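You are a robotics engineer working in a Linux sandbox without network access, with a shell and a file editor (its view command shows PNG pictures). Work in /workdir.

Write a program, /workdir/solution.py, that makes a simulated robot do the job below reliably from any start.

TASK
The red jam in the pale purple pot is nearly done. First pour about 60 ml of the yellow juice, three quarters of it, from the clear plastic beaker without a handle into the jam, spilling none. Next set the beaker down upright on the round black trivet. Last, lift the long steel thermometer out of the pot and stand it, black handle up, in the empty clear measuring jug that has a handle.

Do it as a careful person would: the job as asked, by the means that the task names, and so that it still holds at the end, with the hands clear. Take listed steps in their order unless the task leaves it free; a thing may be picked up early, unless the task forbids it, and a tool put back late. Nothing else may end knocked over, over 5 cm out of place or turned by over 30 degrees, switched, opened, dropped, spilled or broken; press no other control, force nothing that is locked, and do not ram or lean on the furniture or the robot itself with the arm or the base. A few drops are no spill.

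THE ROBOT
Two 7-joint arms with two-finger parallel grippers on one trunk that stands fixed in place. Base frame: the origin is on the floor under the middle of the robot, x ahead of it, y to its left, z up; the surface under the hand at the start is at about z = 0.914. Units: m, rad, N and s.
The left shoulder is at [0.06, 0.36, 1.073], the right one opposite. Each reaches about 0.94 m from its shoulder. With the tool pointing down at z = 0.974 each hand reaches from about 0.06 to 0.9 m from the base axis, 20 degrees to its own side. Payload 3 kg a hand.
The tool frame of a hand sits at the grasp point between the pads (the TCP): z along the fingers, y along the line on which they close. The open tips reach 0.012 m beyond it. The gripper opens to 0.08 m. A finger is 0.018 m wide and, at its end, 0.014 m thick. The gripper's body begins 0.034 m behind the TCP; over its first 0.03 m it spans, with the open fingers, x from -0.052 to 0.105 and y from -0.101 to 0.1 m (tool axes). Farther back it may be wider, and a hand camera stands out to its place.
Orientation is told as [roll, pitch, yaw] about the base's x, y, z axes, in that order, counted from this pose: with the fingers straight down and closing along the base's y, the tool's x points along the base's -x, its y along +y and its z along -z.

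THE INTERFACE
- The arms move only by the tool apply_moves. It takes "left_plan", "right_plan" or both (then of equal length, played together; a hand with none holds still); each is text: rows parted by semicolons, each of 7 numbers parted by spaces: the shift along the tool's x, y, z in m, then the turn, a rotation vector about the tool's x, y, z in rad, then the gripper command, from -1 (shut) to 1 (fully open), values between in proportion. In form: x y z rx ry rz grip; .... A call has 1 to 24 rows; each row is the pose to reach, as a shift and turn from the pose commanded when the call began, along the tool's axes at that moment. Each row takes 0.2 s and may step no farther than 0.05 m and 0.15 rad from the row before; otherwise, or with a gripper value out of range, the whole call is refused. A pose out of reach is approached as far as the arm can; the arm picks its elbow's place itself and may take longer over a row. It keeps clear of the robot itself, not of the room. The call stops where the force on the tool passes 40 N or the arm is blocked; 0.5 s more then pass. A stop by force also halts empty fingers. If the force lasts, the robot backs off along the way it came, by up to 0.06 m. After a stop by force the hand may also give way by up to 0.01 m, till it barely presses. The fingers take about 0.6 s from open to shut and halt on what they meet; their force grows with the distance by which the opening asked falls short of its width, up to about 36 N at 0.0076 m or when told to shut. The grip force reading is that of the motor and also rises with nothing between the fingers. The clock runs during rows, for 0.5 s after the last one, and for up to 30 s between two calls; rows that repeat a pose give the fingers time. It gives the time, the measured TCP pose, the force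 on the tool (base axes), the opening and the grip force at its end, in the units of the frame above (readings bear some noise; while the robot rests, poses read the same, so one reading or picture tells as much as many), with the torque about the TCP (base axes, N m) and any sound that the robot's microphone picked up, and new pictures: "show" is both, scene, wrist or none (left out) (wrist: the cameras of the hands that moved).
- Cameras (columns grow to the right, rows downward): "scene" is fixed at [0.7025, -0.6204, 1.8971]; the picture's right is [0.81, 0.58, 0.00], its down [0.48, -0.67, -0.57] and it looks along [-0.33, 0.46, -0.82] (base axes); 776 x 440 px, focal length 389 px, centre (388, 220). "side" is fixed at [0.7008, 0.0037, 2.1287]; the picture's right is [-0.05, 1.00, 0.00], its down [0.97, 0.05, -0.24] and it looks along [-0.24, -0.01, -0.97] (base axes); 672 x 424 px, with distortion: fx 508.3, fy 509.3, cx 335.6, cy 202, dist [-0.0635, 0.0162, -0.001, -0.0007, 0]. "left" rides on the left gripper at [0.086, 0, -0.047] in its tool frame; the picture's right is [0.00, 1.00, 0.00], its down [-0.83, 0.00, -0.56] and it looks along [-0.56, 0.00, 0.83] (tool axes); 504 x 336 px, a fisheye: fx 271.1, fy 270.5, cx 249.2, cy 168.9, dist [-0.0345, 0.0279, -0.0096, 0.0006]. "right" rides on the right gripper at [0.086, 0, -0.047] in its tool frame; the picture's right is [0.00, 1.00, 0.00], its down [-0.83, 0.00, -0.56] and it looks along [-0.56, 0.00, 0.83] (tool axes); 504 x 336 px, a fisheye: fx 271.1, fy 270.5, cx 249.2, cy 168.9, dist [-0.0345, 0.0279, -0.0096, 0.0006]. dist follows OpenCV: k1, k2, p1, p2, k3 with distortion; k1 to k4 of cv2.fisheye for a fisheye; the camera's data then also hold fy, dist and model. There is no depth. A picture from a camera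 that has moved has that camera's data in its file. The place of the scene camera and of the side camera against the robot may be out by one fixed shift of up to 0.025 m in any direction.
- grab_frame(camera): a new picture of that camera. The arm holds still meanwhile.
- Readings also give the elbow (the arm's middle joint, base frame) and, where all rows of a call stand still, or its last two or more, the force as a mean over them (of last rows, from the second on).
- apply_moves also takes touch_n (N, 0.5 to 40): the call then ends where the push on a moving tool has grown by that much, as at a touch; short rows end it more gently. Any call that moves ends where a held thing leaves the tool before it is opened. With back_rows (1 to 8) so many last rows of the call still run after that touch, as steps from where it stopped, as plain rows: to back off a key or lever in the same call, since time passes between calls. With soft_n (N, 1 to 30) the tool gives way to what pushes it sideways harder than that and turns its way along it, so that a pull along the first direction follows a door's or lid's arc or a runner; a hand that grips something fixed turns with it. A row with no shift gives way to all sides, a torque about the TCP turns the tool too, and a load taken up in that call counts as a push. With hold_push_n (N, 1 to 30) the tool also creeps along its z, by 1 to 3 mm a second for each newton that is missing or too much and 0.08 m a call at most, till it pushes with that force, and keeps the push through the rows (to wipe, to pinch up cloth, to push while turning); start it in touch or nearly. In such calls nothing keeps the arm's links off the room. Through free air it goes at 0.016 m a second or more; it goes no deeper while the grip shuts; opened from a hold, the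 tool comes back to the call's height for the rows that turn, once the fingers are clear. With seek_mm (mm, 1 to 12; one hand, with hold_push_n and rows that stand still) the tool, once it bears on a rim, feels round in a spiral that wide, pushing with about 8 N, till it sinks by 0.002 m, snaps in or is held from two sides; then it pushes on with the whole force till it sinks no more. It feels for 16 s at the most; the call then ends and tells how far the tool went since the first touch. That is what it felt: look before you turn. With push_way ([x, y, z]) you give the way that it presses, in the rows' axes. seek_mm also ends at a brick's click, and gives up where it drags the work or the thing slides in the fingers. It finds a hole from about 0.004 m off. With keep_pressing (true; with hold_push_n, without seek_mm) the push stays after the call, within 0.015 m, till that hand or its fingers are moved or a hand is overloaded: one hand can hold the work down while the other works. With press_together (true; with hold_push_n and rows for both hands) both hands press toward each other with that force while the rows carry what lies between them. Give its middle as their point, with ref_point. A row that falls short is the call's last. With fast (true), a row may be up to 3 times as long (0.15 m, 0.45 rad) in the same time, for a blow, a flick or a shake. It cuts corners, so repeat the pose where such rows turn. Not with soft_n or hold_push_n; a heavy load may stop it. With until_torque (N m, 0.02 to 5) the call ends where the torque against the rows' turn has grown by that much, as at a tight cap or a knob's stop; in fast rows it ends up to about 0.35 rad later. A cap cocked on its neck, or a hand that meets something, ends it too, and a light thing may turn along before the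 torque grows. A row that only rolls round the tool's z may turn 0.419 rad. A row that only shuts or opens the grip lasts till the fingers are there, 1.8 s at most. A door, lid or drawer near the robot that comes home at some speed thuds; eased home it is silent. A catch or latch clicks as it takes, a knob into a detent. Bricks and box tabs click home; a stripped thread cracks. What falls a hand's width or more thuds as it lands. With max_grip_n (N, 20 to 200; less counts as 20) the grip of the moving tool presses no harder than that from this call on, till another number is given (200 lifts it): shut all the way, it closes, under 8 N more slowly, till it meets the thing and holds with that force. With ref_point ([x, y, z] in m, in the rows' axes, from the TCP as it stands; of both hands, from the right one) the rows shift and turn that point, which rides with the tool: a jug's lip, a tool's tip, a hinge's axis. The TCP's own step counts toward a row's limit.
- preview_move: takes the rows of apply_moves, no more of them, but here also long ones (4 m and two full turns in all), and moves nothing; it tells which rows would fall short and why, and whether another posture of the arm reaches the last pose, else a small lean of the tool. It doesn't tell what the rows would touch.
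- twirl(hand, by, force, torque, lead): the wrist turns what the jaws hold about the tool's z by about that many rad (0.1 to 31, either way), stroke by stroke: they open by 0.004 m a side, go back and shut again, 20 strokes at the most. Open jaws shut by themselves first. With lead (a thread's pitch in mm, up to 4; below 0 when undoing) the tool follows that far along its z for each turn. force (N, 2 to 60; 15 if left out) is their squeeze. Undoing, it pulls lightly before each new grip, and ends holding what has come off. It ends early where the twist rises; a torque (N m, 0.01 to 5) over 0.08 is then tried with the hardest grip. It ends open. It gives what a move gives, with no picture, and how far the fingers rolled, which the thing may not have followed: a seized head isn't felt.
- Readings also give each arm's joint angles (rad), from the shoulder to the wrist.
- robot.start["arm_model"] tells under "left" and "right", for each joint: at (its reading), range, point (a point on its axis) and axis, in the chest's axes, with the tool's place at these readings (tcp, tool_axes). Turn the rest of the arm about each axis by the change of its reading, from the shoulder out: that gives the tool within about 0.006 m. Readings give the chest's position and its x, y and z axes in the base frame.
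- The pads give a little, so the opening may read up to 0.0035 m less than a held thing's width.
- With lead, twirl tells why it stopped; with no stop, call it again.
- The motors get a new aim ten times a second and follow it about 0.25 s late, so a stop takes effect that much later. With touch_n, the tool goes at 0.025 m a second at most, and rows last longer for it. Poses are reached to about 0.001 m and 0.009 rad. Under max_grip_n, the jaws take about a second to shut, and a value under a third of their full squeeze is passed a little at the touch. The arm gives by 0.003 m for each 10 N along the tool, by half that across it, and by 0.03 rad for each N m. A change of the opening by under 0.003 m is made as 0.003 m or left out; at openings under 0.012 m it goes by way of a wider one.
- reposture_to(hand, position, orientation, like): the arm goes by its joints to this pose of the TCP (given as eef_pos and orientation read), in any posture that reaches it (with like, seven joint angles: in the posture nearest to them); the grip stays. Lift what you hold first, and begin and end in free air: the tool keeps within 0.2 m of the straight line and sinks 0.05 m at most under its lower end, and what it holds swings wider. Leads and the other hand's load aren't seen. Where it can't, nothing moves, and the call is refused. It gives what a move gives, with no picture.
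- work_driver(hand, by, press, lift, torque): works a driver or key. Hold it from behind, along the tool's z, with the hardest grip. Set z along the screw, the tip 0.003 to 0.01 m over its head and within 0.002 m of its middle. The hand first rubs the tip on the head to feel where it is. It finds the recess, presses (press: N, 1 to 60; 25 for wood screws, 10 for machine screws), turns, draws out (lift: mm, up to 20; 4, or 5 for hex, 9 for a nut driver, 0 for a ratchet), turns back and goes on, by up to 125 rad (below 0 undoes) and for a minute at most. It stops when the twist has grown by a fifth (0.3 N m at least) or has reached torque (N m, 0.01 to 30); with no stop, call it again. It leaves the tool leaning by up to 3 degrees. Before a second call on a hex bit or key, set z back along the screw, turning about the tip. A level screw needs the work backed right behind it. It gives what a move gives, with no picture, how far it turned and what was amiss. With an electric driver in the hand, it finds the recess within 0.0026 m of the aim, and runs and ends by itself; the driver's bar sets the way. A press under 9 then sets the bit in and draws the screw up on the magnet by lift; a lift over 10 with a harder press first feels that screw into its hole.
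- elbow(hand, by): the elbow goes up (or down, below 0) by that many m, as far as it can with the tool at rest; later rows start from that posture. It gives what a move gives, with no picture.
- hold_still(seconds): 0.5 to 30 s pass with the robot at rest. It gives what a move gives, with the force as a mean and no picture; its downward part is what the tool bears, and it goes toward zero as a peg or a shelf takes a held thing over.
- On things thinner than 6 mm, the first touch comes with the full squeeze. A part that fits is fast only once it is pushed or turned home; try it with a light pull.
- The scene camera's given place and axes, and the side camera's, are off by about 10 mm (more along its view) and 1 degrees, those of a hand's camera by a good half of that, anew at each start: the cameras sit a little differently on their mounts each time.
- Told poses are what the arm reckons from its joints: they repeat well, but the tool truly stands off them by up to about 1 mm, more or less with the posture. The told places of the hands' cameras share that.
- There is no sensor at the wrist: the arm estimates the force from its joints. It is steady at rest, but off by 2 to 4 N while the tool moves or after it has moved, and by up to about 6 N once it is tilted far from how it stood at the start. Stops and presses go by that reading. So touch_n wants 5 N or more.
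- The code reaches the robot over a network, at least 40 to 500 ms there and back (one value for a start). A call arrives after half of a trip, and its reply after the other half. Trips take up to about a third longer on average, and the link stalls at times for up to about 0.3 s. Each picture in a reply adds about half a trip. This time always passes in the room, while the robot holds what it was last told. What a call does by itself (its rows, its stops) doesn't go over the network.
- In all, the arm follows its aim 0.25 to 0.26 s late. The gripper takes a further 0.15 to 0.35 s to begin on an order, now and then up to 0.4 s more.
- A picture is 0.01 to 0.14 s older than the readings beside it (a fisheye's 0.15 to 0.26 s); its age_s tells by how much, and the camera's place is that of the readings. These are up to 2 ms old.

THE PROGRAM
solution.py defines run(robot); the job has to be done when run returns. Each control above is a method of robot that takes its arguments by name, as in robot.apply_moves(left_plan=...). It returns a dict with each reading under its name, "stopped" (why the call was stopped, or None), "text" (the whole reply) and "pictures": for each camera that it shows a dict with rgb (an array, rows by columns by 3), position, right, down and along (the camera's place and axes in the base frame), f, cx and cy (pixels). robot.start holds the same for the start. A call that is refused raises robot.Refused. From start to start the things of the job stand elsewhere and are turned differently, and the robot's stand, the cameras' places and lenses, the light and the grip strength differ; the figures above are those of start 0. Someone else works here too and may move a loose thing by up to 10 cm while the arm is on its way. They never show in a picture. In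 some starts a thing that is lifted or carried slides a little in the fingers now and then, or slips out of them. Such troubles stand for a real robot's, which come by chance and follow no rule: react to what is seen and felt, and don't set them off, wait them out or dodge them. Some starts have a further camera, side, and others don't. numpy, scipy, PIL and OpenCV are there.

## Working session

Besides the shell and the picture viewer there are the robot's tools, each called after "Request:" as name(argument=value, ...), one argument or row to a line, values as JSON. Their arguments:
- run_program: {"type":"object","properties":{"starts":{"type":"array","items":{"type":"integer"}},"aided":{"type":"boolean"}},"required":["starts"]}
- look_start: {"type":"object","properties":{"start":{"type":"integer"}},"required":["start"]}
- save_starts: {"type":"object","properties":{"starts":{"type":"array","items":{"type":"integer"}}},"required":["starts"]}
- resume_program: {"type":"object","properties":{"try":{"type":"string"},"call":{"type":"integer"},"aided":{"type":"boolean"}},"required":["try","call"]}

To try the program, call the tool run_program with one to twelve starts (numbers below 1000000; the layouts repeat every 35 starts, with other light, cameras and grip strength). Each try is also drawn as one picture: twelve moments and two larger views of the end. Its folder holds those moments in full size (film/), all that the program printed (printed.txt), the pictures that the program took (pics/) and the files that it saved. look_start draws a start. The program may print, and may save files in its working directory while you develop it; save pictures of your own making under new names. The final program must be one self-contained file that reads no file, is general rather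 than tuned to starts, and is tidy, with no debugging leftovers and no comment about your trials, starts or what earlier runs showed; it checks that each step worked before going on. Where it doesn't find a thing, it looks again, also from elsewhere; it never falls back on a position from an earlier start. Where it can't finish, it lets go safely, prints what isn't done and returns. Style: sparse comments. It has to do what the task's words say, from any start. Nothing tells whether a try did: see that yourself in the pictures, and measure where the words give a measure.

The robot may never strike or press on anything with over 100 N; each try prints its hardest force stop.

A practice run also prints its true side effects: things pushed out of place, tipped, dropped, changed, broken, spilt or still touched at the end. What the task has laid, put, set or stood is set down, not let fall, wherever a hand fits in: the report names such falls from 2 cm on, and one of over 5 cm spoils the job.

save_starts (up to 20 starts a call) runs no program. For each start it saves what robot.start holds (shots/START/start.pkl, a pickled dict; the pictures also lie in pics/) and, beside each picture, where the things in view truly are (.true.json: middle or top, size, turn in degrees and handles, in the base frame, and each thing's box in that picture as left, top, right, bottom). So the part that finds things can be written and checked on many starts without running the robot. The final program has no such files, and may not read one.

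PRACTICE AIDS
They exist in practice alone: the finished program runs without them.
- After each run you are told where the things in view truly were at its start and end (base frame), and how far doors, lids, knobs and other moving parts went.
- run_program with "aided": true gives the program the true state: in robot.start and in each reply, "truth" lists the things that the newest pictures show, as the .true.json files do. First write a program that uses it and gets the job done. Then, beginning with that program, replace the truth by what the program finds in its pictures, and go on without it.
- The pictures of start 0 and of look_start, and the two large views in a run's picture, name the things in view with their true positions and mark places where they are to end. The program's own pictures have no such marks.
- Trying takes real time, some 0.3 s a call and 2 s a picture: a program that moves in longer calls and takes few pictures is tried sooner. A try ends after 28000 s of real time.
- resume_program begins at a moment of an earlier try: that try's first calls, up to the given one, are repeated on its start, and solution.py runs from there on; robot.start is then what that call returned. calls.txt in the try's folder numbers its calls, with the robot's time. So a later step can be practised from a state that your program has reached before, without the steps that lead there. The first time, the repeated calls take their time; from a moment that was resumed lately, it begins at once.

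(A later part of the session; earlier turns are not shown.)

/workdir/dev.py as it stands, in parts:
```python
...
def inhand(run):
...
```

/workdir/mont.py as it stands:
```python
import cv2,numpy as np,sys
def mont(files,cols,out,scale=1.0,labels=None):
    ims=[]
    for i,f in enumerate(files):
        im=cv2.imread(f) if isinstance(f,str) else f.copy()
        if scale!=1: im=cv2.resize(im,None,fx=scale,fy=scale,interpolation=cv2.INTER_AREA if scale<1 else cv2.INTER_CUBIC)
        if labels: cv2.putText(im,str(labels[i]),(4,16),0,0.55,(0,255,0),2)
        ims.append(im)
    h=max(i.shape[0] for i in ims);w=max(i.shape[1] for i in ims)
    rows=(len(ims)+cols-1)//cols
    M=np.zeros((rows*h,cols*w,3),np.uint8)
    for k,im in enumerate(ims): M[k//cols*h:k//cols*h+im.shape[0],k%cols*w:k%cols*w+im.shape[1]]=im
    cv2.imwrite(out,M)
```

```bash
cd /workdir && cat parts/a_base.py parts/consts.py parts/d_motion.py
```

```text
import cv2
import numpy as np
from scipy.optimize import brentq, least_squares
from scipy.spatial.transform import Rotation

TOP = 0.914
UP = np.array([0.0, 0.0, 1.0])
DOWN = np.diag([-1.0, 1.0, -1.0])
DEG = np.pi / 180
CAMERA_AT = np.array([0.086, 0.0, -0.047])
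CAMERA_AXES = np.array([[0.0, -0.82703, -0.56216], [1.0, 0.0, 0.0], [0.0, -0.56216, 0.82703]])


class Trouble(Exception):
    """A step did not work."""


class NoWay(Trouble):
    """No free way to the pose was found."""


class Slipped(Exception):
    """The held thing has left the fingers."""


def unit(v):
    v = np.asarray(v, float)
    return v / np.linalg.norm(v, axis=-1, keepdims=True)


def turn(v):
    v = np.array(v, float)
    return Rotation.from_rotvec(v.reshape(-1, 3)).as_matrix().reshape(v.shape + (3,))


def rotvec(R):
    return Rotation.from_matrix(R).as_rotvec()


def heading(a):
    return np.stack([np.cos(a), np.sin(a), 0 * np.asarray(a, float)], -1)


def bearing(v):
    return np.arctan2(v[..., 1], v[..., 0])


def wrap(a):
    return (a + np.pi) % (2 * np.pi) - np.pi


def at_height(p, z):
    return np.array([p[0], p[1], z])


def apart(a, b):
    return np.hypot(a[0] - b[0], a[1] - b[1])


def ring(middle, radius, n=90):
    return np.asarray(middle) + radius * heading(np.arange(n) * 2 * np.pi / n)


def chained(a, b):
    return a[0] + a[1] @ b[0], a[1] @ b[1]


def inverse(pose):
    return -pose[1].T @ pose[0], pose[1].T


def raised(pose, height):
    return pose[0] + UP * height, pose[1]


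def view_pose(target, distance, yaw, dip):
    """The hand's pose that has its camera look at the target."""
    along = heading(yaw * DEG) * np.cos(dip * DEG) - UP * np.sin(dip * DEG)
    right = heading((yaw + 90) * DEG)
    R = np.stack([right, np.cross(along, right), along], 1) @ CAMERA_AXES.T
    return target - distance * along - R @ CAMERA_AT, R

JUICE_ML, POUR_SHARE = 80.0, 0.75
CLUTTER_BACK, CLUTTER_UP, CUPBOARD_BACK, CUPBOARD_UP, SIDE_LIMIT = 0.35, 0.1, 0.41, 0.465, 0.79
POT_HEIGHT, POT_REACH = 0.122, 0.186
BEAKER_HEIGHT, BEAKER_FLOOR, BEAKER_BORE, BEAKER_FLARE = 0.102, 0.002, 0.0337, 0.085
PINCH_HEIGHT, PINCH_RADIUS, PINCH_GAP, LIP_HEAD = 0.077, 0.0393, 0.044, 0.0023
TRIVET_RADIUS, TRIVET_HEIGHT = 0.09, 0.018
JUG_HEIGHT, JUG_FLOOR, JUG_REACH = 0.145, 0.004, 0.11
CLIP_RADIUS, CLIP_HEIGHT, CLIP_LEAN = 0.1328, 0.1668, 8 * DEG
FOOT_DEPTH, GRIP_HEIGHT, LOOP_RADIUS = 0.1635, 0.111, 0.0046
FINGER_ROW, LAST_ROW = 246, 332


class Chain:
    """Kinematics of one arm, for many postures at once."""

    def __init__(self, model, chest):
        self.q0 = np.array(model["at"])
        self.low, self.high = np.array(model["range"]).T
        self.point = P = np.array(model["point"]) + chest
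        self.axis = A = unit(model["axis"])
        self.tcp = np.array(model["tcp"]) + chest
        self.tool = Rotation.from_matrix(np.array(model["tool_axes"]).T).as_matrix()
        self.cross = [np.cross(np.eye(3), a) for a in A]
        back = np.sign((P[3] - P[4]) @ A[4]) * A[4]
        balls = [(2, P[2], 0.08), (2, (P[1] + P[2]) / 2, 0.075), (3, P[3], 0.09)]
        balls += [(4, P[4] + back * s, 0.065) for s in (0.08, 0.16, 0.24, 0.32)]
        balls += [(4, P[4] + back * s + A[5] * k, 0.055) for s in (0, 0.08, 0.16) for k in (-0.07, 0.07)]
        balls += [(5, P[5], 0.065), (5, (P[5] + self.tcp - 0.21 * self.tool[:, 2]) / 2, 0.065)]
        self.links, self.radii = [b[:2] for b in balls], np.array([b[2] for b in balls])

    def forward(self, q):
        R, t = np.tile(np.eye(3), (len(q), 1, 1)), np.zeros((len(q), 3))
        frames, points, axes = [], [], []
        for i, K in enumerate(self.cross):
            points.append(R @ self.point[i] + t)
            axes.append(R @ self.axis[i])
            a = (q[:, i] - self.q0[i])[:, None, None]
            R = R @ (np.eye(3) + np.sin(a) * K + (1 - np.cos(a)) * (K @ K))
            t = points[-1] - R @ self.point[i]
            frames.append((R, t))
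        p, axes = R @ self.tcp + t, np.stack(axes, 2)
        J = np.concatenate([np.cross(axes, p[:, :, None] - np.stack(points, 2), axis=1), 0.25 * axes], 1)
        return p, R @ self.tool, J, frames

    def body(self, frames):
        return np.stack([frames[i][0] @ c + frames[i][1] for i, c in self.links], 1)

    def track(self, q, p, R, rounds=3):
        """Moves the postures q on to nearby poses; gives the postures, the misses and the links' balls."""
        for k in range(rounds + 1):
            at, axes, J, frames = self.forward(q)
            miss = np.concatenate([p - at, 0.25 * rotvec(R @ axes.transpose(0, 2, 1))], 1)
            if k == rounds:
                return q, np.linalg.norm(miss, axis=1), self.body(frames)
            solver = J.transpose(0, 2, 1) @ np.linalg.inv(J @ J.transpose(0, 2, 1) + 2e-4 * np.eye(6))
            away = 0.15 * (np.maximum(self.low + 0.3 - q, 0) - np.maximum(q - self.high + 0.3, 0))
            step = away + (solver @ (miss - (J @ away[..., None])[..., 0])[..., None])[..., 0]
            q = np.clip(q + np.clip(step, -0.3, 0.3), self.low, self.high)

    def slack(self, q):
        return np.minimum(np.minimum(q - self.low, self.high - q).min(-1), q[..., 3] - 0.55)


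class Room:
    """What the arms keep clear of: drums (middle of the top, radius), rods (two ends, radius), counter and cupboard."""

    def __init__(self):
        self.edge, self.level = 0.24, TOP
        self.drums, self.rods = {}, {}

    def gap(self, points, radii, skip=()):
        x, y, z = np.moveaxis(points, -1, 0)
        gaps = np.maximum(z - self.level, self.edge - 0.04 - x)
        gaps = np.minimum(gaps, np.maximum(self.edge + CLUTTER_BACK - x, z - TOP - CLUTTER_UP))
        gaps = np.minimum(gaps, np.maximum(self.edge + CUPBOARD_BACK - x, TOP + CUPBOARD_UP - z))
        gaps = np.minimum(gaps, SIDE_LIMIT - np.abs(y))
        for name, (top, radius) in self.drums.items():
            if name not in skip:
                out, over = np.hypot(x - top[0], y - top[1]) - radius, z - top[2]
                gaps = np.minimum(gaps, np.hypot(np.maximum(out, 0), np.maximum(over, 0)) + np.minimum(np.maximum(out, over), 0))
        for name, (a, b, radius) in self.rods.items():
            if name not in skip:
                s = np.clip((points - a) @ (b - a) / ((b - a) @ (b - a) + 1e-9), 0, 1)
                gaps = np.minimum(gaps, np.linalg.norm(points - a - s[..., None] * (b - a), axis=-1) - radius)
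        return (gaps - radii).min(-1)


def yaw_and_lean(R):
    """Splits an orientation into a turn about the vertical and a lean in the turned frame."""
    x, y, z, w = Rotation.from_matrix(R @ DOWN).as_quat()
    yaw = 2 * np.arctan2(z, w)
    return yaw, rotvec(turn(-UP * yaw) @ R @ DOWN)


def between(a, b, s):
    """Poses on the straight way from a to b."""
    s = np.asarray(s)[:, None]
    return a[0] + (b[0] - a[0]) * s, turn(rotvec(b[1] @ a[1].T) * s) @ a[1]


class Arm:
    def __init__(self, robot, side, room):
        self.robot, self.side, self.room = robot, side, room
        self.sign = 1 if side == "left" else -1
        self.chain = Chain(robot.start["arm_model"][side], np.array(robot.start["chest position"]))
        self.fix, self.grip, self.held, self.load, self.other = np.zeros(6), 1.0, None, [], None
        self.read(robot.start)
        self.p, self.R = self.at, self.axes

    def read(self, reply):
        self.reply = reply
        self.at = np.array(reply[self.side + "_eef_pos"], float)
        self.axes = Rotation.from_euler("xyz", reply[self.side + "_orientation"]).as_matrix() @ DOWN
        self.width = reply[self.side + "_grip_width"]
        self.joints = np.array(reply[self.side + "_joint angles"], float)

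    def check_load(self):
        if self.held and self.width < 0.001:
            self.held, self.load = None, []
            raise Slipped("it slipped out of the %s hand" % self.side)

    def hold(self, held, balls):
        """Notes a thing in the hand by its pose in the tool frame and the balls that cover it in its own."""
        self.held, self.load = held, [(*(held[0] + held[1] @ b[:3]), b[3]) for b in balls]

    def carrying(self, place, axes):
        """The hand's pose that brings the held thing to that pose."""
        return chained((place, axes), inverse(self.held))

    def release(self, *widths):
        self.held, self.load = None, []
        for width in widths:
            self.jaws(width)

    def hand(self):
        """Balls (x, y, z, radius) that cover the hand and its load, in the tool frame."""
        balls = [(0, y, -0.064, 0.033) for y in (-0.075, -0.045, -0.015, 0.015, 0.045, 0.075)]
        balls += [(-0.028, 0, -0.062, 0.03), (0.087, 0, -0.053, 0.026), (0.06, 0, -0.09, 0.025)]
        balls += [(0, 0, -0.125, 0.062), (0, 0, -0.17, 0.056), (0, 0, -0.225, 0.058)]
        for s in (-1, 1):
            balls += [(0, s * (self.width / 2 + 0.007), 0.002, 0.012), (0, s * (self.width / 2 + 0.015), -0.02, 0.014)]
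        return np.array(balls + self.load)

    def note_other(self):
        other = self.other
        elbow, wrist = other.chain.body(other.chain.forward(other.joints[None])[3])[0][[2, -2]]
        palm, camera = (other.at + other.axes @ c for c in ([0, 0, -0.06], CAMERA_AT))
        self.room.rods.update(forearm=(elbow, wrist, 0.12), wrist=(wrist, palm, 0.11), camera=(palm, camera, 0.04))

    def hand_gap(self, p, R, skip=()):
        balls = self.hand()
        return self.room.gap(p[..., None, :] + np.einsum("...ij,kj->...ki", R, balls[:, :3]), balls[:, 3], skip)

    def ways(self, goal, n):
        """Candidate ways from here to the goal pose, n poses each."""
        a, b = self.p, goal[0]
        shoulder = self.chain.point[0]
        (yaw0, lean0), (yaw1, lean1) = yaw_and_lean(self.R), yaw_and_lean(goal[1])
        swing = bearing(b - shoulder) - bearing(a - shoulder)
        spins = wrap(yaw1 - yaw0) + np.array([0, -2 * np.pi, 2 * np.pi])
        middle = (self.chain.low[6] + self.chain.high[6]) / 2
        off = np.abs(self.joints[6] + self.sign * (spins - swing) - middle)
        spins = spins[off < max(3.4, off.min() + 0.01)]
        across = heading(bearing(b - a) + np.pi / 2)
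        corners = [(a + (b - a) / 3, a + (b - a) * 2 / 3)]
        for z in sorted({max(a[2], b[2], h) for h in (0, 1.2, 1.28, 1.36, 1.42)}):
            c, d = at_height(a, z), at_height(b, z)
            corners += [(c, d)] + [(c, (c + d) / 2 + across * s) for s in (-0.2, -0.1, 0.1, 0.2) if z < 1.3]
            corners += [(c - [0.12, 0, 0], d - [0.12, 0, 0]), ((c + d) / 2, d)]
        corners += [((a + b) / 2 + across * s, b - goal[1][:, 2] * 0.1) for s in (-0.15, 0, 0.15)]
        s = np.arange(1, n + 1) / n
        for spin in spins:
            for begin, end in ((0, 1), (0.25, 0.75), (0, 0.5), (0.5, 1)):
                t = np.clip((s - begin) / (end - begin), 0, 1)[:, None]
                R = turn(UP * (yaw0 + spin * t)) @ turn(lean0 + (lean1 - lean0) * t) @ DOWN
                for c, d in corners:
                    points = np.array([a, c, d, b])
                    run = np.r_[0, np.cumsum(np.linalg.norm(np.diff(points, axis=0), axis=1) + 0.01)]
                    p = np.stack([np.interp(s * run[-1], run, points[:, k]) for k in range(3)], 1)
                    yield p, R, run[-1] + 0.08 * abs(spin) + 0.03 * (end - begin < 1)

    def choose(self, options, costs=None, near=(), least=0.008, keep=24):
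        """The best of the options, each a list of poses: a free way to the first, then straight on through the rest.
        Things named in `near` may be touched after the first pose. Gives its number and the way to its first pose."""
        self.note_other()
        costs = np.zeros(len(options)) if costs is None else np.array(costs, float)

        def crowding(gap):
            return np.where(gap < least, 100 - 100 * gap, 0) + 250 * np.maximum(0.045 - gap, 0) ** 2

        tails = []
        for poses in options:
            legs = [between(a, b, [0.25, 0.5, 0.75, 1]) for a, b in zip(poses[:1] + poses, poses)]
            tails.append([np.concatenate(part)[3:] for part in zip(*legs)])
        tail_p, tail_R = (np.array(part) for part in zip(*tails))
        costs = costs + crowding(self.hand_gap(tail_p, tail_R, near).min(1))
        n, picks = 24, []
        ease = np.maximum(least + 0.03 - self.hand_gap(self.p, self.R), 0) * np.maximum(1 - np.arange(n) / 5, 0)
        for i in np.argsort(costs)[:keep]:
            p, R, cost = (np.array(part) for part in zip(*self.ways(options[i][0], n)))
            cost = cost + costs[i] + crowding((self.hand_gap(p, R) + ease).min(1))
            picks += [(i, np.r_[p[k], tail_p[i]], np.r_[R[k], tail_R[i]], cost[k]) for k in np.argsort(cost)[:max(12, 300 // len(options))]]
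        index, p, R, cost = (np.array(part) for part in zip(*picks))
        q, slack, miss, gap = np.tile(self.joints, (len(p), 1)), 9.0, 0.0, 9.0
        for k in range(p.shape[1]):
            q, off, body = self.chain.track(q, p[:, k], R[:, k])
            settle = max(1 - k / 6, 0)
            slack, miss = np.minimum(slack, self.chain.slack(q) + 0.3 * settle), np.maximum(miss, off)
            gap = np.minimum(gap, self.room.gap(body, self.chain.radii) + 0.05 * settle)
        cost = cost + crowding(gap - 0.005) + 100 * (miss > 0.008) + 5 * np.maximum(0.4 - slack, 0) ** 2 + 2 * (slack < 0.06)
        for _ in range(60):
            k = cost.argmin()
            if cost[k] > 50:
                break
            if self.reaches(p[k], R[k]):
                return index[k], list(zip(p[k, :n], R[k, :n]))
            alike = np.exp(-np.linalg.norm(R - R[k], axis=(2, 3)).max(1) - 10 * np.linalg.norm(p - p[k], axis=2).max(1))
            cost = cost + alike
            cost[k] = np.inf
        raise NoWay("the %s arm has no free way" % self.side)

    def rows(self, poses):
        rows, spin = [], np.zeros(3)
        for p, R in poses:
            short = rotvec(self.R.T @ R)
            spin = min((short, short - 2 * np.pi * unit(short + 1e-12)), key=lambda v: np.linalg.norm(v - spin))
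            rows.append(np.r_[self.R.T @ (p - self.p), spin, self.grip])
        return {self.side + "_plan": "; ".join(" ".join("%.5f" % v for v in row) for row in rows)}

    def reaches(self, p, R):
        some = np.unique(np.linspace(1, len(p) - 1, 24).round().astype(int))
        try:
            return "fall short" not in self.robot.preview_move(**self.rows(zip(p[some], R[some])))["text"]
        except self.robot.Refused:
            return False

    def follow(self, poses, step=0.04, spin=0.13, **options):
        """Goes through the poses, easing in and out; tells whether the hand got to the end."""
        poses = [(self.p, self.R)] + list(poses)
        effort = [max(np.linalg.norm(b[0] - a[0]) / step, np.linalg.norm(rotvec(b[1] @ a[1].T)) / spin) + 1e-6
                  for a, b in zip(poses, poses[1:])]
        run = np.r_[0, np.cumsum(effort)]
        rows, share = [], 0.0
        while share < run[-1] - 1e-9:
            share = min(run[-1], share + min(1.0, 0.4 + 0.5 * share, 0.4 + 0.4 * (run[-1] - share)))
            k = min(np.searchsorted(run, share) - 1, len(effort) - 1)
            p, R = between(poses[k], poses[k + 1], [(share - run[k]) / effort[k]])
            rows.append((p[0], R[0]))
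        for part in np.array_split(np.arange(len(rows)), -(-len(rows) // 23)):
            self.read(self.robot.apply_moves(**self.rows([rows[i] for i in part]), **options))
            p, R = rows[part[-1]]
            short = self.reply["stopped"] or "out of reach" in self.reply["text"] or np.linalg.norm(self.at - p) > 0.015
            self.p, self.R = (self.at, self.axes) if short else (p, R)
            self.check_load()
            if short:
                return False
        return True

    def go(self, p, R=None, **options):
        return self.follow([(p, self.R if R is None else R)], **options)

    def travel(self, options, costs=None, step=0.04, **limits):
        """Goes to the first pose of the best option and gives that option's number."""
        for _ in range(3):
            i, way = self.choose(options, costs, **limits)
            if self.follow(way, step):
                return i
        raise Trouble("the %s arm was stopped on its way" % self.side)

    def jaws(self, width):
        self.grip = float(np.clip(width / 0.04 - 1, -1, 1))
        self.read(self.robot.apply_moves(**self.rows([(self.p, self.R)])))

    def rest(self, seconds):
        self.read(self.robot.hold_still(seconds=seconds))
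        self.check_load()

    def look(self, seconds=0.5):
        self.rest(seconds)
        return View(self.robot.grab_frame(camera=self.side)["pictures"][self.side], self.fix)
```

```bash
cd /workdir && cat parts/b_view.py parts/c_fit.py parts/c_juice.py
```

```text
class View:
    """A picture with its camera; `fix` is the shift and turn of the camera on its mount."""

    def __init__(self, pic, fix=None):
        self.pic, self.rgb = pic, np.asarray(pic["rgb"])
        self.h, self.w = self.rgb.shape[:2]
        self.f = np.array([pic["f"], pic.get("fy", pic["f"])], float)
        self.c = np.array([pic["cx"], pic["cy"]], float)
        self.k = np.array(pic.get("dist", [0, 0, 0, 0, 0]), float)
        self.fisheye = pic.get("model") == "fisheye"
        self.told_at = np.array(pic["position"], float)
        self.told_axes = Rotation.from_matrix(np.stack([pic["right"], pic["down"], pic["along"]], 1)).as_matrix()
        self.mount(np.zeros(6) if fix is None else fix)

    def mount(self, fix):
        self.at = self.told_at + self.told_axes @ fix[:3]
        self.axes = self.told_axes @ turn(fix[3:6])
        return self

    def bend(self, t):
        k, s = self.k, t * t
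        if self.fisheye:
            return t * (1 + s * (k[0] + s * (k[1] + s * (k[2] + s * k[3]))))
        s = np.minimum(s, 1.5)
        return t * (1 + s * (k[0] + s * k[1]))

    def project(self, points):
        q = (np.asarray(points, float) - self.at) @ self.axes
        r = np.hypot(q[..., 0], q[..., 1]) + 1e-12
        t = np.minimum(np.arctan2(r, q[..., 2]), 1.4)
        return q[..., :2] * (self.bend(t if self.fisheye else np.tan(t)) / r)[..., None] * self.f + self.c

    def rays(self, uv):
        m = (np.asarray(uv, float) - self.c) / self.f
        r = np.linalg.norm(m, axis=-1) + 1e-12
        t = r.copy()
        for _ in range(6):
            t = t + r - self.bend(t)
        t = t if self.fisheye else np.arctan(t)
        return np.concatenate([m * (np.sin(t) / r)[..., None], np.cos(t)[..., None]], -1) @ self.axes.T

    def on_level(self, uv, z):
        d = self.rays(uv)
        return self.at + d * ((z - self.at[2]) / np.minimum(d[..., 2], -1e-3))[..., None]

    def inside(self, uv, margin=2):
        u, v = uv[..., 0], uv[..., 1]
        return (u > margin) & (v > margin) & (u < self.w - 1 - margin) & (v < self.h - 1 - margin)

    def sample(self, image, points):
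        uv = self.project(points).astype(np.float32)
        flat = uv.reshape(-1, 2)
        grid = np.resize(flat, (-(-len(flat) // 1000), 1000, 2))
        out = cv2.remap(image, grid, None, cv2.INTER_LINEAR, borderMode=cv2.BORDER_REPLICATE)
        out = out.reshape((-1,) + image.shape[2:])[:len(flat)]
        return out.reshape(uv.shape[:-1] + image.shape[2:]), self.inside(uv)


def level_grid(middle, half, step, z):
    xs = middle[0] + np.arange(-half[0], half[0] + step / 2, step)
    ys = middle[1] + np.arange(-half[1], half[1] + step / 2, step)
    X, Y = np.meshgrid(xs, ys, indexing="ij")
    return np.stack([X, Y, np.full_like(X, z)], -1)


def softened(errors):
    return np.sign(errors) * np.sqrt(np.log1p(errors * errors))


def counter_matches(a, b, step=0.002, reach=14, half=11):
    """Pixel pairs of the same specks of the counter in two views."""
    grid = level_grid((a.at + b.at) / 2 + [0.08, 0, 0], (0.36, 0.42), step, TOP)
    flat = []
    for v in (a, b):
        grey, ok = v.sample(cv2.cvtColor(v.rgb, cv2.COLOR_RGB2GRAY).astype(np.float32), grid)
        ok &= (v.at[2] - TOP) / np.linalg.norm(grid - v.at, axis=-1) > 0.55
        grey = np.log(grey + 8)
        flat.append((cv2.GaussianBlur(grey, (0, 0), 0.9) - cv2.GaussianBlur(grey, (0, 0), 4), ok))
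    (A, oka), (B, okb) = flat
    m = half + reach
    pa, pb = [], []
    for i in range(m, A.shape[0] - m, 16):
        for j in range(m, A.shape[1] - m, 16):
            box = np.s_[i - half:i + half + 1, j - half:j + half + 1]
            if not (oka[box].all() and okb[box].all()):
                continue
            score = cv2.matchTemplate(B[i - m:i + m + 1, j - m:j + m + 1], A[box], cv2.TM_CCOEFF_NORMED)
            r, c = np.unravel_index(score.argmax(), score.shape)
            if score[r, c] < 0.72 or min(r, c) < 1 or max(r, c) >= 2 * reach:
                continue
            rest = score.copy()
            rest[max(r - 2, 0):r + 3, max(c - 2, 0):c + 3] = 0
            if rest.max() > 0.8 * score[r, c]:
                continue
            shift = [k - reach + 0.5 * (s[0] - s[2]) / (s[0] - 2 * s[1] + s[2] - 1e-9)
                     for k, s in ((r, score[r - 1:r + 2, c]), (c, score[r, c - 1:c + 2]))]
            pa.append(grid[i, j])
            pb.append(grid[i, j] + step * np.r_[shift, 0])
    if len(pa) < 6:
        return None
    return a.project(pa), b.project(pb)


def find_mount(views, fix=np.zeros(6)):
    """The camera's shift and turn on its mount that make the counter's specks agree in all views."""
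    prior = np.array([0.005] * 3 + [0.01] * 3)
    for reach in (14, 5):
        for v in views:
            v.mount(fix)
        pairs = [(a, b, counter_matches(a, b, reach=reach)) for i, a in enumerate(views) for b in views[i + 1:i + 4]]
        pairs = [p for p in pairs if p[2] is not None]

        def misfit(x):
            for v in views:
                v.mount(x * prior)
            gaps = [(a.on_level(ua, TOP) - b.on_level(ub, TOP))[:, :2].ravel() for a, b, (ua, ub) in pairs]
            return np.r_[softened(np.concatenate(gaps + [[]]) / (0.00014 * reach)) * 0.5, x]

        fix = least_squares(misfit, fix / prior).x * prior
    for v in views:
        v.mount(fix)
    return fix


def pixels(image, uv):
    uv = np.asarray(uv, np.float32)
    return cv2.remap(image, uv, None, cv2.INTER_LINEAR, borderMode=cv2.BORDER_REPLICATE)


def log_colour(view, blur=0.7):
    return np.log(cv2.GaussianBlur(view.rgb.astype(np.float32), (0, 0), blur) + 6)


def darkness(view):
    return -np.log(cv2.GaussianBlur(view.rgb.max(-1).astype(np.float32), (0, 0), 0.6) + 10)


def greyness(view):
    r, g, b = np.moveaxis(log_colour(view, 1.0), -1, 0)
    return b - r


def haze(view):
    """Greyness where the counter shows, bare or through clear plastic; not a number on and beside all else."""
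    grey = greyness(view)
    counter, ok = view.sample(grey, level_grid((0.52, 0), (0.14, 0.75), 0.01, TOP))
    extra = cv2.GaussianBlur(grey, (0, 0), 1.5) - np.percentile(counter[ok], 35) if ok.any() else grey
    solid = cv2.morphologyEx(((extra > 0.52) | (extra < -0.3)).astype(np.uint8), cv2.MORPH_OPEN, np.ones((4, 4)))
    return np.where(cv2.dilate(solid, np.ones((9, 9))), np.float32(np.nan), grey)


def blueness(view):
    return log_colour(view)[..., 2]


def dimness(view):
    return -log_colour(view, 1.2)[..., 1]


def warmth(view):
    return -greyness(view)


def redness(view):
    r, g, b = np.moveaxis(log_colour(view), -1, 0)
    return r - g


def yellowness(view):
    r, g, b = np.moveaxis(log_colour(view), -1, 0)
    return (g - b) - 1.3 * (r - g)


def snap(view, image, uv, normal, reach, least):
    """Moves outline pixels along their normals to where the image falls; tells which of them found an edge."""
    steps = np.arange(-reach - 2, reach + 2.01, 0.5)
    line = pixels(image, uv[:, None] + steps[:, None] * normal[:, None])
    drop = (line[:, :-6] + line[:, 1:-5] + line[:, 2:-4] - line[:, 4:-2] - line[:, 5:-1] - line[:, 6:]) / 3
    steps, drop = steps[3:-3], np.nan_to_num(drop)
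    k = np.clip((drop * np.exp(-0.35 * (steps / reach) ** 2)).argmax(1), 1, len(steps) - 2)
    a, b, c = (drop[np.arange(len(k)), k + i] for i in (-1, 0, 1))
    shift = steps[k] + 0.25 * np.clip((a - c) / np.minimum(a - 2 * b + c, -1e-6), -1, 1)
    return uv + normal * shift[:, None], view.inside(uv, 3) & (b > least) & (b >= a) & (b >= c)


def fit_edges(shots, spread, reaches, least, x=None):
    """Fits x, which is about 0 +- spread, so that for each (view, image, outline) the pixels and outward normals
    outline(view, x) lie on the image's edges. Gives x and, for each view, the share of the outline that does."""
    spread = np.asarray(spread, float)
    x = 0 * spread if x is None else x

    def gaps(x):
        return [np.sum((outline(v, x)[0] - hit) * normal, 1)[ok] for (v, _, outline), (hit, ok, normal) in zip(shots, found)]

    for reach in reaches:
        found = []
        for v, image, outline in shots:
            uv, normal = outline(v, x)
            found.append((*snap(v, image, uv, normal, reach, least), normal))
        x = spread * least_squares(lambda y: np.r_[0.7 * softened(np.concatenate(gaps(y * spread)) / (0.3 * reach)), y],
                                   x / spread, max_nfev=12).x
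    return x, [np.sum(np.abs(g) < 1.2) / len(f[1]) for g, f in zip(gaps(x), found)]


def tube_outline(view, line, radius):
    across = unit(np.cross(np.gradient(line, axis=-2), line - view.at)) * radius
    sides = view.project(line + across), view.project(line - across)
    normal = unit(sides[0] - sides[1] + 1e-9)
    return np.concatenate(sides, -2), np.concatenate([normal, -normal], -2)


def circle_outline(view, middle, radius, angles=np.arange(0, 360, 4) * DEG):
    uv, outside = (view.project(middle + (radius + d) * heading(angles)) for d in (0, 0.001))
    normal = unit(np.gradient(uv, axis=0) + 1e-9)[:, ::-1] * [1, -1]
    return uv, normal * np.sign(np.sum(normal * (outside - uv), 1))[:, None]


def beaker_radius(height):
    return BEAKER_BORE + BEAKER_FLARE * (height - BEAKER_FLOOR)


def juice_ml(lean, level):
    """The volume under a level, counted from the middle of the foot, in a beaker that leans so."""
    step = (BEAKER_HEIGHT - BEAKER_FLOOR) / 200
    h = BEAKER_FLOOR + (np.arange(200) + 0.5) * step
    r = beaker_radius(h)
    k = np.clip((h * np.cos(lean) - level) / (r * np.sin(lean)), -1, 1)
    return 1e6 * step * np.sum(r * r * (np.arccos(k) - k * np.sqrt(1 - k * k)))


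def juice_level(lean, ml):
    return brentq(lambda z: juice_ml(lean, z) - np.clip(ml, 1, 170), -0.05, 0.12, xtol=1e-10)


def tip_angle(ml):
    """How far the beaker has to lean for that much juice to stay in it."""
    def staying(lean):
        return juice_ml(lean, BEAKER_HEIGHT * np.cos(lean) - beaker_radius(BEAKER_HEIGHT) * np.sin(lean) + LIP_HEAD)

    return brentq(lambda lean: staying(lean) - np.clip(ml, 2, 200), 40 * DEG, 89 * DEG)


def shore(view, foot, axis, ml):
    """The far edge of the juice's surface: along the wall and, in a tipped beaker, across the floor."""
    if axis[2] < np.cos(28 * DEG):
        return wedge(view, foot, axis, ml)
    level = juice_level(0.01, ml)
    return circle_outline(view, foot + axis * level, beaker_radius(level), bearing(foot - view.at) + np.linspace(-2, 2, 66))


def wedge(view, foot, axis, ml):
    lean, side = np.arccos(axis[2]), unit(np.cross(axis, UP))
    low = np.cross(axis, side)
    side = side * np.sign(side @ (foot - view.at))
    level = juice_level(lean, ml)
    wet = np.arccos(np.clip((BEAKER_FLOOR * np.cos(lean) - level) / (BEAKER_BORE * np.sin(lean)), -0.99, 0.98))
    a = wet * np.linspace(-0.25, 0.95, 44)[:, None]
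    out = np.cos(a) * low + np.sin(a) * side
    base, rise = axis * BEAKER_FLOOR + BEAKER_BORE * out, axis + BEAKER_FLARE * out
    wall = base + rise * ((level - base[:, 2]) / rise[:, 2])[:, None]
    floor = axis * BEAKER_FLOOR + BEAKER_BORE * (np.cos(wet) * low + np.sin(wet) * np.linspace(0.9, -0.6, 22)[:, None] * side)
    lines = [view.project(foot + line) for line in (wall, floor)]
    uv, normal = np.vstack(lines), unit(np.vstack([np.gradient(line, axis=0) for line in lines])[:, ::-1] * [1, -1])
    return uv, normal * np.sign(np.sum(normal * (uv - (lines[0][9] + lines[1][11]) / 2), 1))[:, None]


def edge_strength(view, image, uv, normal, cap):
    fall = pixels(image, (uv - 2 * normal)[None])[0] - pixels(image, (uv + 2 * normal)[None])[0]
    return np.mean(np.clip(fall, -cap, cap) * view.inside(uv)) / cap


def gauge(view, pose, held, ml, doubt):
    """Fits the juice in the held beaker, which is ml +- doubt. Gives the ml, the beaker's pose in the tool frame and how well they fit."""
    image = yellowness(view)

    def shifted(x):
        return chained((x[:3], turn(x[3:6])), held)

    def outline(v, x):
        foot, axes = chained(pose, shifted(x))
        return shore(v, foot, axes[:, 2], ml + x[6])

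    starts = [np.array([0, 0, z, 0, swing, 0, more]) for z in np.arange(-0.003, 0.025, 0.003)
              for swing in np.arange(-0.3, 0.31, 0.05) for more in np.linspace(-doubt, doubt, 2 * int(doubt / 4) + 1)]
    starts.sort(key=lambda x: 4 * abs(x[2]) + 0.3 * abs(x[4]) - edge_strength(view, image, *outline(view, x), 0.12))
    spread = [0.0012, 0.0008, 0.008, 0.01, 0.08, 0.015, 2 * doubt]
    x, share = max((fit_edges([(view, image, outline)], spread, (5, 3, 2), 0.05, x) for x in starts[:4]),
                   key=lambda fit: fit[1][0] - 0.01 * np.sum((fit[0] / spread) ** 2))
    return ml + x[6], shifted(x), share[0]
```

```bash
cd /workdir && cat parts/c_find.py parts/harness.py parts/hook_rest.py dev.py; ls runs | tail -30
```

```text
def find_edge(views):
    """How far ahead the counter begins: there the bright yellowish stone sets in."""
    grid = level_grid((0.32, 0), (0.17, 0.7), 0.005, TOP)
    rise = np.zeros(len(grid) - 4)
    for v in views:
        colour, ok = v.sample(log_colour(v, 1.5), grid)
        stone = 2 * colour[..., 1] - colour[..., 2]
        rise += (np.clip(stone[4:] - stone[:-4], -0.4, 0.4) * (ok[4:] & ok[:-4])).sum(1)
    return grid[2 + np.convolve(rise, np.ones(3), "same").argmax(), 0, 0]


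def circle_votes(view, image, grid, radius, faint, lowest):
    """For each middle on a level grid: how much of the circle round it is an edge where the image falls outward."""
    step = grid[1, 0, 0] - grid[0, 0, 0]
    value, ok = view.sample(image, grid)
    slope = np.nan_to_num(np.gradient(cv2.GaussianBlur(value, (3, 3), 0.7)))
    weight = (ok & (view.project(grid)[..., 1] < lowest)) / np.sqrt(slope[0] ** 2 + slope[1] ** 2 + faint ** 2)
    n = int(radius / step) + 3
    out = np.mgrid[-n:n + 1, -n:n + 1] * step
    r = np.hypot(*out) + 1e-9
    band = np.exp(-0.5 * ((r - radius) / (0.6 * step)) ** 2)
    votes = -sum(cv2.filter2D(s * weight, -1, o / r * band / band.sum(), borderType=cv2.BORDER_CONSTANT) for s, o in zip(slope, out))
    return votes - np.maximum(cv2.GaussianBlur(votes, (0, 0), 0.02 / step), 0)


def find_round(views, circles, middle, half, lowest):
    """Finds a round thing within half of middle; circles are its (feature, radius, height, faintest edge).
    Gives its place and how strongly the best views agree."""
    border = max(c[1] for c in circles) + 0.01
    grids = [level_grid(middle, np.add(half, border), 0.003, middle[2] + c[2]) for c in circles]
    images = [[c[0](v) for c in circles] for v in views]
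    votes = [np.mean([circle_votes(v, image, grid, c[1], c[3], lowest) for image, grid, c in zip(row, grids, circles)], 0)
             for v, row in zip(views, images)]
    votes = np.sort(votes, 0)[-3:].mean(0)
    votes[(np.abs(grids[0][..., :2] - middle[:2]) > half).any(-1)] = -1
    best = np.unravel_index(votes.argmax(), votes.shape)
    place = at_height(grids[0][best], middle[2])
    shots = [(v, image, lambda v, x, c=c: circle_outline(v, place + np.r_[x, c[2]], c[1]))
             for v, row in zip(views, images) for image, c in zip(row, circles)]
    return place + np.r_[fit_edges(shots, [0.004, 0.004], (3, 2), 0.04)[0], 0], votes[best]


def beaker_circles(ml):
    level = juice_level(0.01, ml)
    return [(yellowness, beaker_radius(level), level, 0.03), (greyness, 0.0453, BEAKER_HEIGHT, 0.02), (warmth, 0.0415, BEAKER_HEIGHT, 0.02)]


POT_CIRCLES = [(blueness, 0.1377, 0.1214, 0.03), (redness, 0.1234, 0.0424, 0.03)]
TRIVET_CIRCLES = [(greyness, 0.089, 0.0144, 0.04), (darkness, 0.0904, 0.014, 0.04)]
JUG_CIRCLES = [(haze, 0.061, 0.144, 0.02), (haze, 0.0489, 0.006, 0.02)]


class Round:
    """A round thing on the counter. `sure` is the score from which it counts as seen."""

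    def __init__(self, room, name, circles, reach, height, sure):
        self.room, self.name, self.circles, self.reach, self.height, self.sure = room, name, circles, reach, height, sure
        self.place, self.level = None, TOP

    def put(self, place):
        self.place = place
        self.room.drums[self.name] = (place + UP * self.height, self.reach)

    def search(self, views, near=None, lowest=FINGER_ROW):
        if near is None:
            return find_round(views, self.circles, np.array([self.room.edge + 0.19, 0, self.level]), (0.19, 0.73), lowest)
        return find_round(views, self.circles, at_height(near, self.level), (0.13, 0.13), lowest)

    def find(self, views, near=None, lowest=FINGER_ROW):
        place, score = self.search(views, near, lowest)
        if score > self.sure:
            self.put(place)
        return score > self.sure

    def stays(self, views, within):
        return apart(self.search(views, self.place, LAST_ROW)[0], self.place) < within


def rim_scores(views, feature, pot, shape, flank):
    """For each degree of bearing round the pot: how the points of shape (outward, sideways, up) stand out from both flanks."""
    points = pot + np.einsum("aij,kj->aki", turn(UP * np.arange(360)[:, None] * DEG), shape)
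    score = 0
    for v in views:
        value, ok = v.sample(feature(v), points)
        value = np.where(ok & (v.project(points)[..., 1] < FINGER_ROW), value, np.nan)
        lead = value - np.maximum(np.roll(value, flank, 0), np.roll(value, -flank, 0))
        score = score + np.clip(np.nan_to_num(lead), -0.1, 0.7).mean(1)
    return np.convolve(np.r_[score[-7:], score, score[:7]], np.hanning(15) / 7, "valid")


def handle_loop():
    """The middle line of the thermometer's black loop in its own frame: across, through and along the plate."""
    t = np.linspace(0, np.pi / 2, 7)[1:]
    half = np.r_[np.linspace([0.0133, 0.1], [0.0161, 0.1253], 8),
                 np.c_[0.0161 * np.abs(np.cos(t)) ** 0.83, 0.1253 + 0.013 * np.sin(t) ** 0.83]]
    across, along = np.r_[half, half[-2::-1] * [-1, 1]].T
    return np.c_[across, 0 * across, along]


def handle_block():
    return np.array([[a, 0, h] for a in (-0.011, 0, 0.011) for h in (0.07, 0.078, 0.086)])


def clipped_on(pot, way):
    """The thermometer's pose when it hangs on the rim at that bearing."""
    F = turn(UP * (way - np.pi / 2)) @ turn([-CLIP_LEAN, 0, 0])
    return pot + heading(way) * CLIP_RADIUS + 0.002 * F[:, 0] + UP * CLIP_HEIGHT, F


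def find_clipped(views, pot):
    """The thermometer on the pot's rim: its plate hides the pale rim, its black handle stands above."""
    rim = [[r, t, z] for r, z in ((0.134, 0.121), (0.131, 0.116)) for t in np.linspace(-0.014, 0.014, 5)]
    middle, F = clipped_on(np.zeros(3), 0)
    handle = middle + np.r_[handle_loop()[::3], handle_block()] @ F.T
    score = rim_scores(views, dimness, pot, rim, 22) + 1.5 * rim_scores(views, darkness, pot, handle, 17)
    return clipped_on(pot, score.argmax() * DEG), score.max()


def find_spatula(views, pot):
    """The two ends of the part of the spatula's white handle that sticks out of the pot."""
    line = np.linspace([0.09, 0, 0.085], [0.185, 0, 0.192], 12)
    way = rim_scores(views, blueness, pot, line, 7).argmax() * DEG
    return pot + line[[2, -1]] @ turn(UP * way).T


def fit_handle(views, pose, reaches):
    """Refines the thermometer's pose by its loop. Gives it and the share of the loop that each view shows there."""
    def moved(x):
        F = pose[1] @ turn(x[3:])
        return pose[0] + pose[1] @ (x[:3] + GRIP_HEIGHT * UP) - GRIP_HEIGHT * F[:, 2], F

    def outline(v, x):
        middle, F = moved(x)
        return tube_outline(v, middle + handle_loop() @ F.T, LOOP_RADIUS)

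    x, shares = fit_edges([(v, darkness(v), outline) for v in views], [0.004, 0.003, 0.002, 0.02, 0.02, 0.05], reaches, 0.12)
    return moved(x), shares


# ---- dev harness ----
import json, traceback, time
_run = run
def run(robot):
    G = globals(); LOG = []; T = {}; J = {}; out = []
    def say(*a): print(*a, end="; ")
    def note(r):
        for t in r.get("truth", []) or []:
            old = T.setdefault(t["name"], {})
            if t["name"] in ("trivet", "measuring jug", "jam pot") or (t["name"] == "measuring beaker" and not J.get("took")):
                if "centre" in t and "centre" in old and np.linalg.norm(np.subtract(t["centre"], old["centre"])) > 0.008:
                    say("MOVED", t["name"], np.round(np.subtract(t["centre"], old["centre"]), 3), where())
            old.update(t)
    def where():
        return "/".join([f.name for f in traceback.extract_stack() if hasattr(Job, f.name) and f.name[0] != "_"])
    grab = robot.grab_frame
    def grab_frame(camera):
        r = grab(camera=camera); note(r)
        arm = getattr(J["job"], camera, None) or J["job"].left
        LOG.append(dict(tag=where(), side=camera, t=arm.reply["t"], p=arm.at.tolist(), R=arm.axes.tolist(), q=arm.joints.tolist(), width=arm.width, fix=arm.fix.tolist(),
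                        held=[h.tolist() for h in arm.held] if arm.held else None, truth=json.loads(json.dumps(T))))
        json.dump(LOG, open("log.json", "w"))
        t = T.get("measuring beaker" if camera == "left" else "jam thermometer")
        if arm.held and t and any(x["name"] == t["name"] for x in r.get("truth", [])):
            c = arm.axes.T @ (t["centre"] - arm.at)
            if camera in J and np.linalg.norm(c - J[camera]) > 0.0025:
                say("SLID", np.round((c - J[camera]) * 1000).astype(int))
            J[camera] = c
        return r
    robot.grab_frame = grab_frame
    moves = robot.apply_moves
    def apply_moves(**k):
        r = moves(**k)
        if r["stopped"] and not (where().endswith("lower") and "changed by" in r["stopped"]) or "heard" in r["text"] or "out of reach" in r["text"]:
            say("STOP", where(), round(r["t"], 1), str(r["stopped"])[:70], r["text"][r["text"].find("heard"):][:30] if "heard" in r["text"] else "", "oor" * ("out of reach" in r["text"]))
        return r
    robot.apply_moves = apply_moves
    init = Job.__init__
    def __init__(self, robot): init(self, robot); J["job"] = self
    Job.__init__ = __init__
    def wrap_(owner, name, show):
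        f = getattr(owner, name) if owner else G[name]
        def g(*a, **k):
            try: r = f(*a, **k)
            except Exception as e:
                say("EXC", name, type(e).__name__, str(e)[:60]); raise
            s = show(r, *a, **k)
            if s: say(s)
            return r
        if owner: setattr(owner, name, g)
        else: G[name] = g
    names = dict(pot="jam pot", beaker="measuring beaker", trivet="trivet", jug="measuring jug")
    def searched(r, self, views, near=None, lowest=0):
        t = T.get(names[self.name]); e = ""
        if t: e = "(%d)" % round(1000 * apart(r[0], t.get("top", t.get("centre"))))
        return "%s%.2f%s" % (self.name[0], r[1], e)
    wrap_(Round, "search", searched)
    wrap_(None, "gauge", lambda r, v, pose, held, *g: "ml %.1f %.2f z%d s%d" % (r[0], r[2], round(1000 * (r[1][0] - held[0])[2]), round(rotvec(r[1][1] @ held[1].T)[1] / DEG)))
    wrap_(None, "fit_handle", lambda r, *a: "loop %s" % np.round(r[1], 1))
    wrap_(None, "find_clipped", lambda r, *a: "clip %d %.1f" % (round(bearing(r[0][1][:, 1]) / DEG), r[1]))
    def held_(r, self, held, balls):
        if "read_juice" not in where(): J[self.side] = held[0] + held[1] @ ([0, 0, .051] if self.side == "left" else [-.004, .0058, 0])
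    wrap_(Arm, "hold", held_)
    def took(r, self): J["took"] = True; return "w%.1f t%d\n" % (self.left.width * 1000, self.left.reply["t"])
    wrap_(Job, "take_beaker", took)
    wrap_(Job, "take_thermometer", lambda r, self: "w%.1f t%d" % (self.right.width * 1000, self.right.reply["t"]))
    wrap_(Job, "lower", lambda r, self, arm, pose, slack: "down %s %.0f" % (r, 1000 * (arm.at[2] - pose[0][2])))
    wrap_(Job, "pour", lambda r, self: "poured %.1f t%d\n" % (self.start - self.juice, self.left.reply["t"]))
    wrap_(Arm, "choose", lambda r, *a, **k: None)
    note(robot.start)
    if "HOOK" in G: HOOK(G, J, T)
    _run(robot)
    if T:
        J["job"].right.look(); t = T["jam thermometer"]
        say("lean", t["tilt"])
    print("end t", round(max(J["job"].left.reply["t"], J["job"].right.reply["t"])))


def HOOK(G, J, T):
    pour = Job.pour
    def dump(self):
        spot = self.beaker.place
        pour(self)
        arm = self.left
        plans = [(at_height(spot, z) + d, w) for w in np.arange(0, 360, 20) * DEG for z in (1.15, 1.2) for d in (np.zeros(3), np.array([0, 0.08, 0]))]
        lip, way = plans[arm.travel([[arm.carrying(*tipped(*plan, t * DEG)) for t in (45, 72, 98)] for plan in plans], step=0.03, keep=90)]
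        arm.follow([arm.carrying(*tipped(lip, way, t * DEG)) for t in np.linspace(45, 98, 7)], 0.03, 0.05)
        arm.rest(5)
        raise Trouble("dumped; gauge said %.1f" % self.juice)
    Job.pour = dump
import glob,json,cv2,numpy as np,os
from mont import mont
def load(f):
    d=json.load(open(f[:-4]+'.json')); d['rgb']=cv2.imread(f)[...,::-1].copy(); return d
def pics(run,cam):
    r=glob.glob(f'runs/{run}*')[0]
    return [load(f) for f in sorted(glob.glob(f'{r}/pics/*_{cam}.png'))]
def canvas(v,s=3): return cv2.resize(v.rgb[...,::-1],None,fx=s,fy=s,interpolation=cv2.INTER_CUBIC)
def dots(im,v,P,s=3,col=(0,255,0),r=1):
    for u in v.project(np.asarray(P).reshape(-1,3)):
        cv2.circle(im,(int(round((u[0]+.5)*s-.5)),int(round((u[1]+.5)*s-.5))),r,col,-1)
def crop(im,v,P,half,s=3):
    u=(v.project(P)*s).astype(int); im=cv2.copyMakeBorder(im,half,half,half,half,0)
    u=np.clip(u,0,[v.w*s,v.h*s])
    return im[u[1]:u[1]+2*half,u[0]:u[0]+2*half]
def shots(run):
    """list of (log entry, pic) of an aided run"""
    r=glob.glob(f'runs/{run}')[0]
    f=glob.glob(f'{r}/**/log.json',recursive=True)[0]
    L=json.load(open(f))
    fs=sorted(x for x in glob.glob(f'{r}/pics/*.png') if not os.path.basename(x).startswith('000_'))
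    assert len(fs)==len(L),(len(fs),len(L))
    for e,f in zip(L,fs): e['file']=f; e['p']=np.array(e['p']); e['R']=np.array(e['R'])
    return L
def tagged(run,*tags): return [e for e in shots(run) if e['tag'] in tags]
def inhand(run):
    for e in shots(run):
        if e.get('held'):
            n='measuring beaker' if e['side']=='left' else 'jam thermometer'
            t=e['truth'].get(n)
            if not t: continue
            h=[np.array(x) for x in e['held']]
            c=h[0]+h[1]@([0,0,.051] if e['side']=='left' else [-.004,.0058,0])
            ax=e['R']@h[1][:,2]
            print(e['tag'][-30:],round(e['t']),'w%.1f'%(e['width']*1000),'true-held',np.round((e['R'].T@(np.array(t['centre'])-e['p'])-c)*1000,1),'tilt',t['tilt'],round(np.degrees(np.arccos(ax[2])),1))
010_start2
010_start3
010_start4
010_start5
011_start109
011_start112
011_start113
011_start114
011_start115
011_start116
011_start119
011_start120
011_start121
011_start122
012_start116
013_start116
013_start140
013_start141
014_start142
014_start143
014_start144
014_start145
015_start0
015_start140
015_start141
015_start146
015_start147
015_start148
015_start149
015_start150
```

```bash
cd /workdir && ls runs/015_start0 runs/015_start0/film; cat runs/015_start0/printed.txt; cat runs/015_start0/calls.txt | cut -c1-140 | sed -n 30,100p
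```

```text
runs/015_start0:
calls.txt
film
film.png
log.json
pics
printed.txt
solution.py

runs/015_start0/film:
00_0s.png
01_11s.png
02_31s.png
03_44s.png
04_57s.png
05_74s.png
06_87s.png
07_106s.png
08_118s.png
09_133s.png
10_159s.png
11_178s.png
p0.57(1); b0.35(1); t0.68(1); j0.36(1); p0.63(1); clip 71 2.2; b0.40(1); b0.52(1); b0.32(1); w4.5 t53
; SLID [1 0 9]; p0.30(1); ml 74.7 0.79 z10 s0; ml 74.6 0.68 z9 s0; ml 75.0 0.56 z10 s0; ml 17.4 0.71 z10 s0; poured 57.3 t85
; t0.57(2); ml 17.2 0.56 z8 s-2; down True 2; b0.46(3); t0.72(2); j0.67(2); p0.32(1); clip 73 2.7; loop [0.9 0.9]; loop [0.7]; w38.0 t146; SLID [ 8  1 -1]; j0.40(2); down True -6; lean 31; end t 178
30 28.7 s grab_frame
31 28.8 s preview_move
32 31.3 s apply_moves
33 32.4 s hold_still
34 32.4 s grab_frame
35 37.5 s apply_moves
36 37.7 s preview_move
37 39.7 s apply_moves
38 40.7 s hold_still
39 40.8 s grab_frame
40 41.5 s preview_move
41 44.2 s apply_moves
42 45.2 s hold_still
43 45.3 s grab_frame
44 48.7 s apply_moves
45 49.7 s hold_still
46 49.8 s grab_frame
47 51.5 s apply_moves
48 53.4 s apply_moves
49 56.8 s preview_move
50 61.8 s apply_moves
51 62.8 s hold_still
52 62.9 s grab_frame
53 63.9 s hold_still
54 64.0 s grab_frame
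55 65.6 s hold_still
56 65.7 s grab_frame
57 68.2 s hold_still
58 68.2 s grab_frame
59 70.7 s hold_still
60 70.8 s grab_frame
61 74.1 s apply_moves
62 78.0 s apply_moves
63 81.1 s hold_still
64 83.6 s apply_moves
65 85.2 s hold_still
66 85.2 s grab_frame
67 87.2 s preview_move
68 91.0 s apply_moves
69 94.5 s apply_moves
70 95.5 s hold_still
71 95.6 s grab_frame
72 97.2 s hold_still
73 97.2 s grab_frame
74 100.4 s apply_moves
75 103.9 s apply_moves
76 105.7 s apply_moves
77 107.7 s apply_moves
78 108.1 s preview_move
79 109.8 s apply_moves
80 110.9 s hold_still
81 110.9 s grab_frame
82 112.0 s hold_still
83 112.1 s grab_frame
84 112.2 s preview_move
85 115.8 s apply_moves
86 116.0 s preview_move
87 118.0 s apply_moves
88 119.0 s hold_still
89 119.1 s grab_frame
90 119.9 s apply_moves
91 120.3 s preview_move
92 123.6 s apply_moves
93 124.7 s hold_still
94 124.7 s grab_frame
95 125.2 s preview_move
96 127.5 s apply_moves
97 128.5 s hold_still
98 128.6 s grab_frame
99 129.1 s preview_move
100 133.1 s apply_moves
```

```bash
cd /workdir && python -c "
import dev
dev.inhand('015_start0')
"; ls runs/015_start0/*.png
```

```text
pour/over_pot 63 w3.0 true-held [0.8 0.2 8.8] tilt 45 44.9
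pour/read_juice 66 w3.0 true-held [0.8 0.2 8.8] tilt 45 44.9
pour/read_juice 68 w3.0 true-held [ 1.5 -0.4 -0.8] tilt 45 45.0
pour/read_juice 71 w3.0 true-held [ 1.3 -0.4 -0.7] tilt 45 45.0
pour/read_juice 85 w3.0 true-held [ 2.3  0.4 -0.1] tilt 52 52.0
set_beaker_down/sight 96 w2.7 true-held [-0.6 -0.4 -1.2] tilt 1 0.0
set_beaker_down/read_juice 97 w2.7 true-held [-0.6 -0.4 -1.2] tilt 1 0.0
stand_thermometer/sight 156 w37.0 true-held [ 8.1  0.5 -1. ] tilt 14 14.8
runs/015_start0/film.png
```

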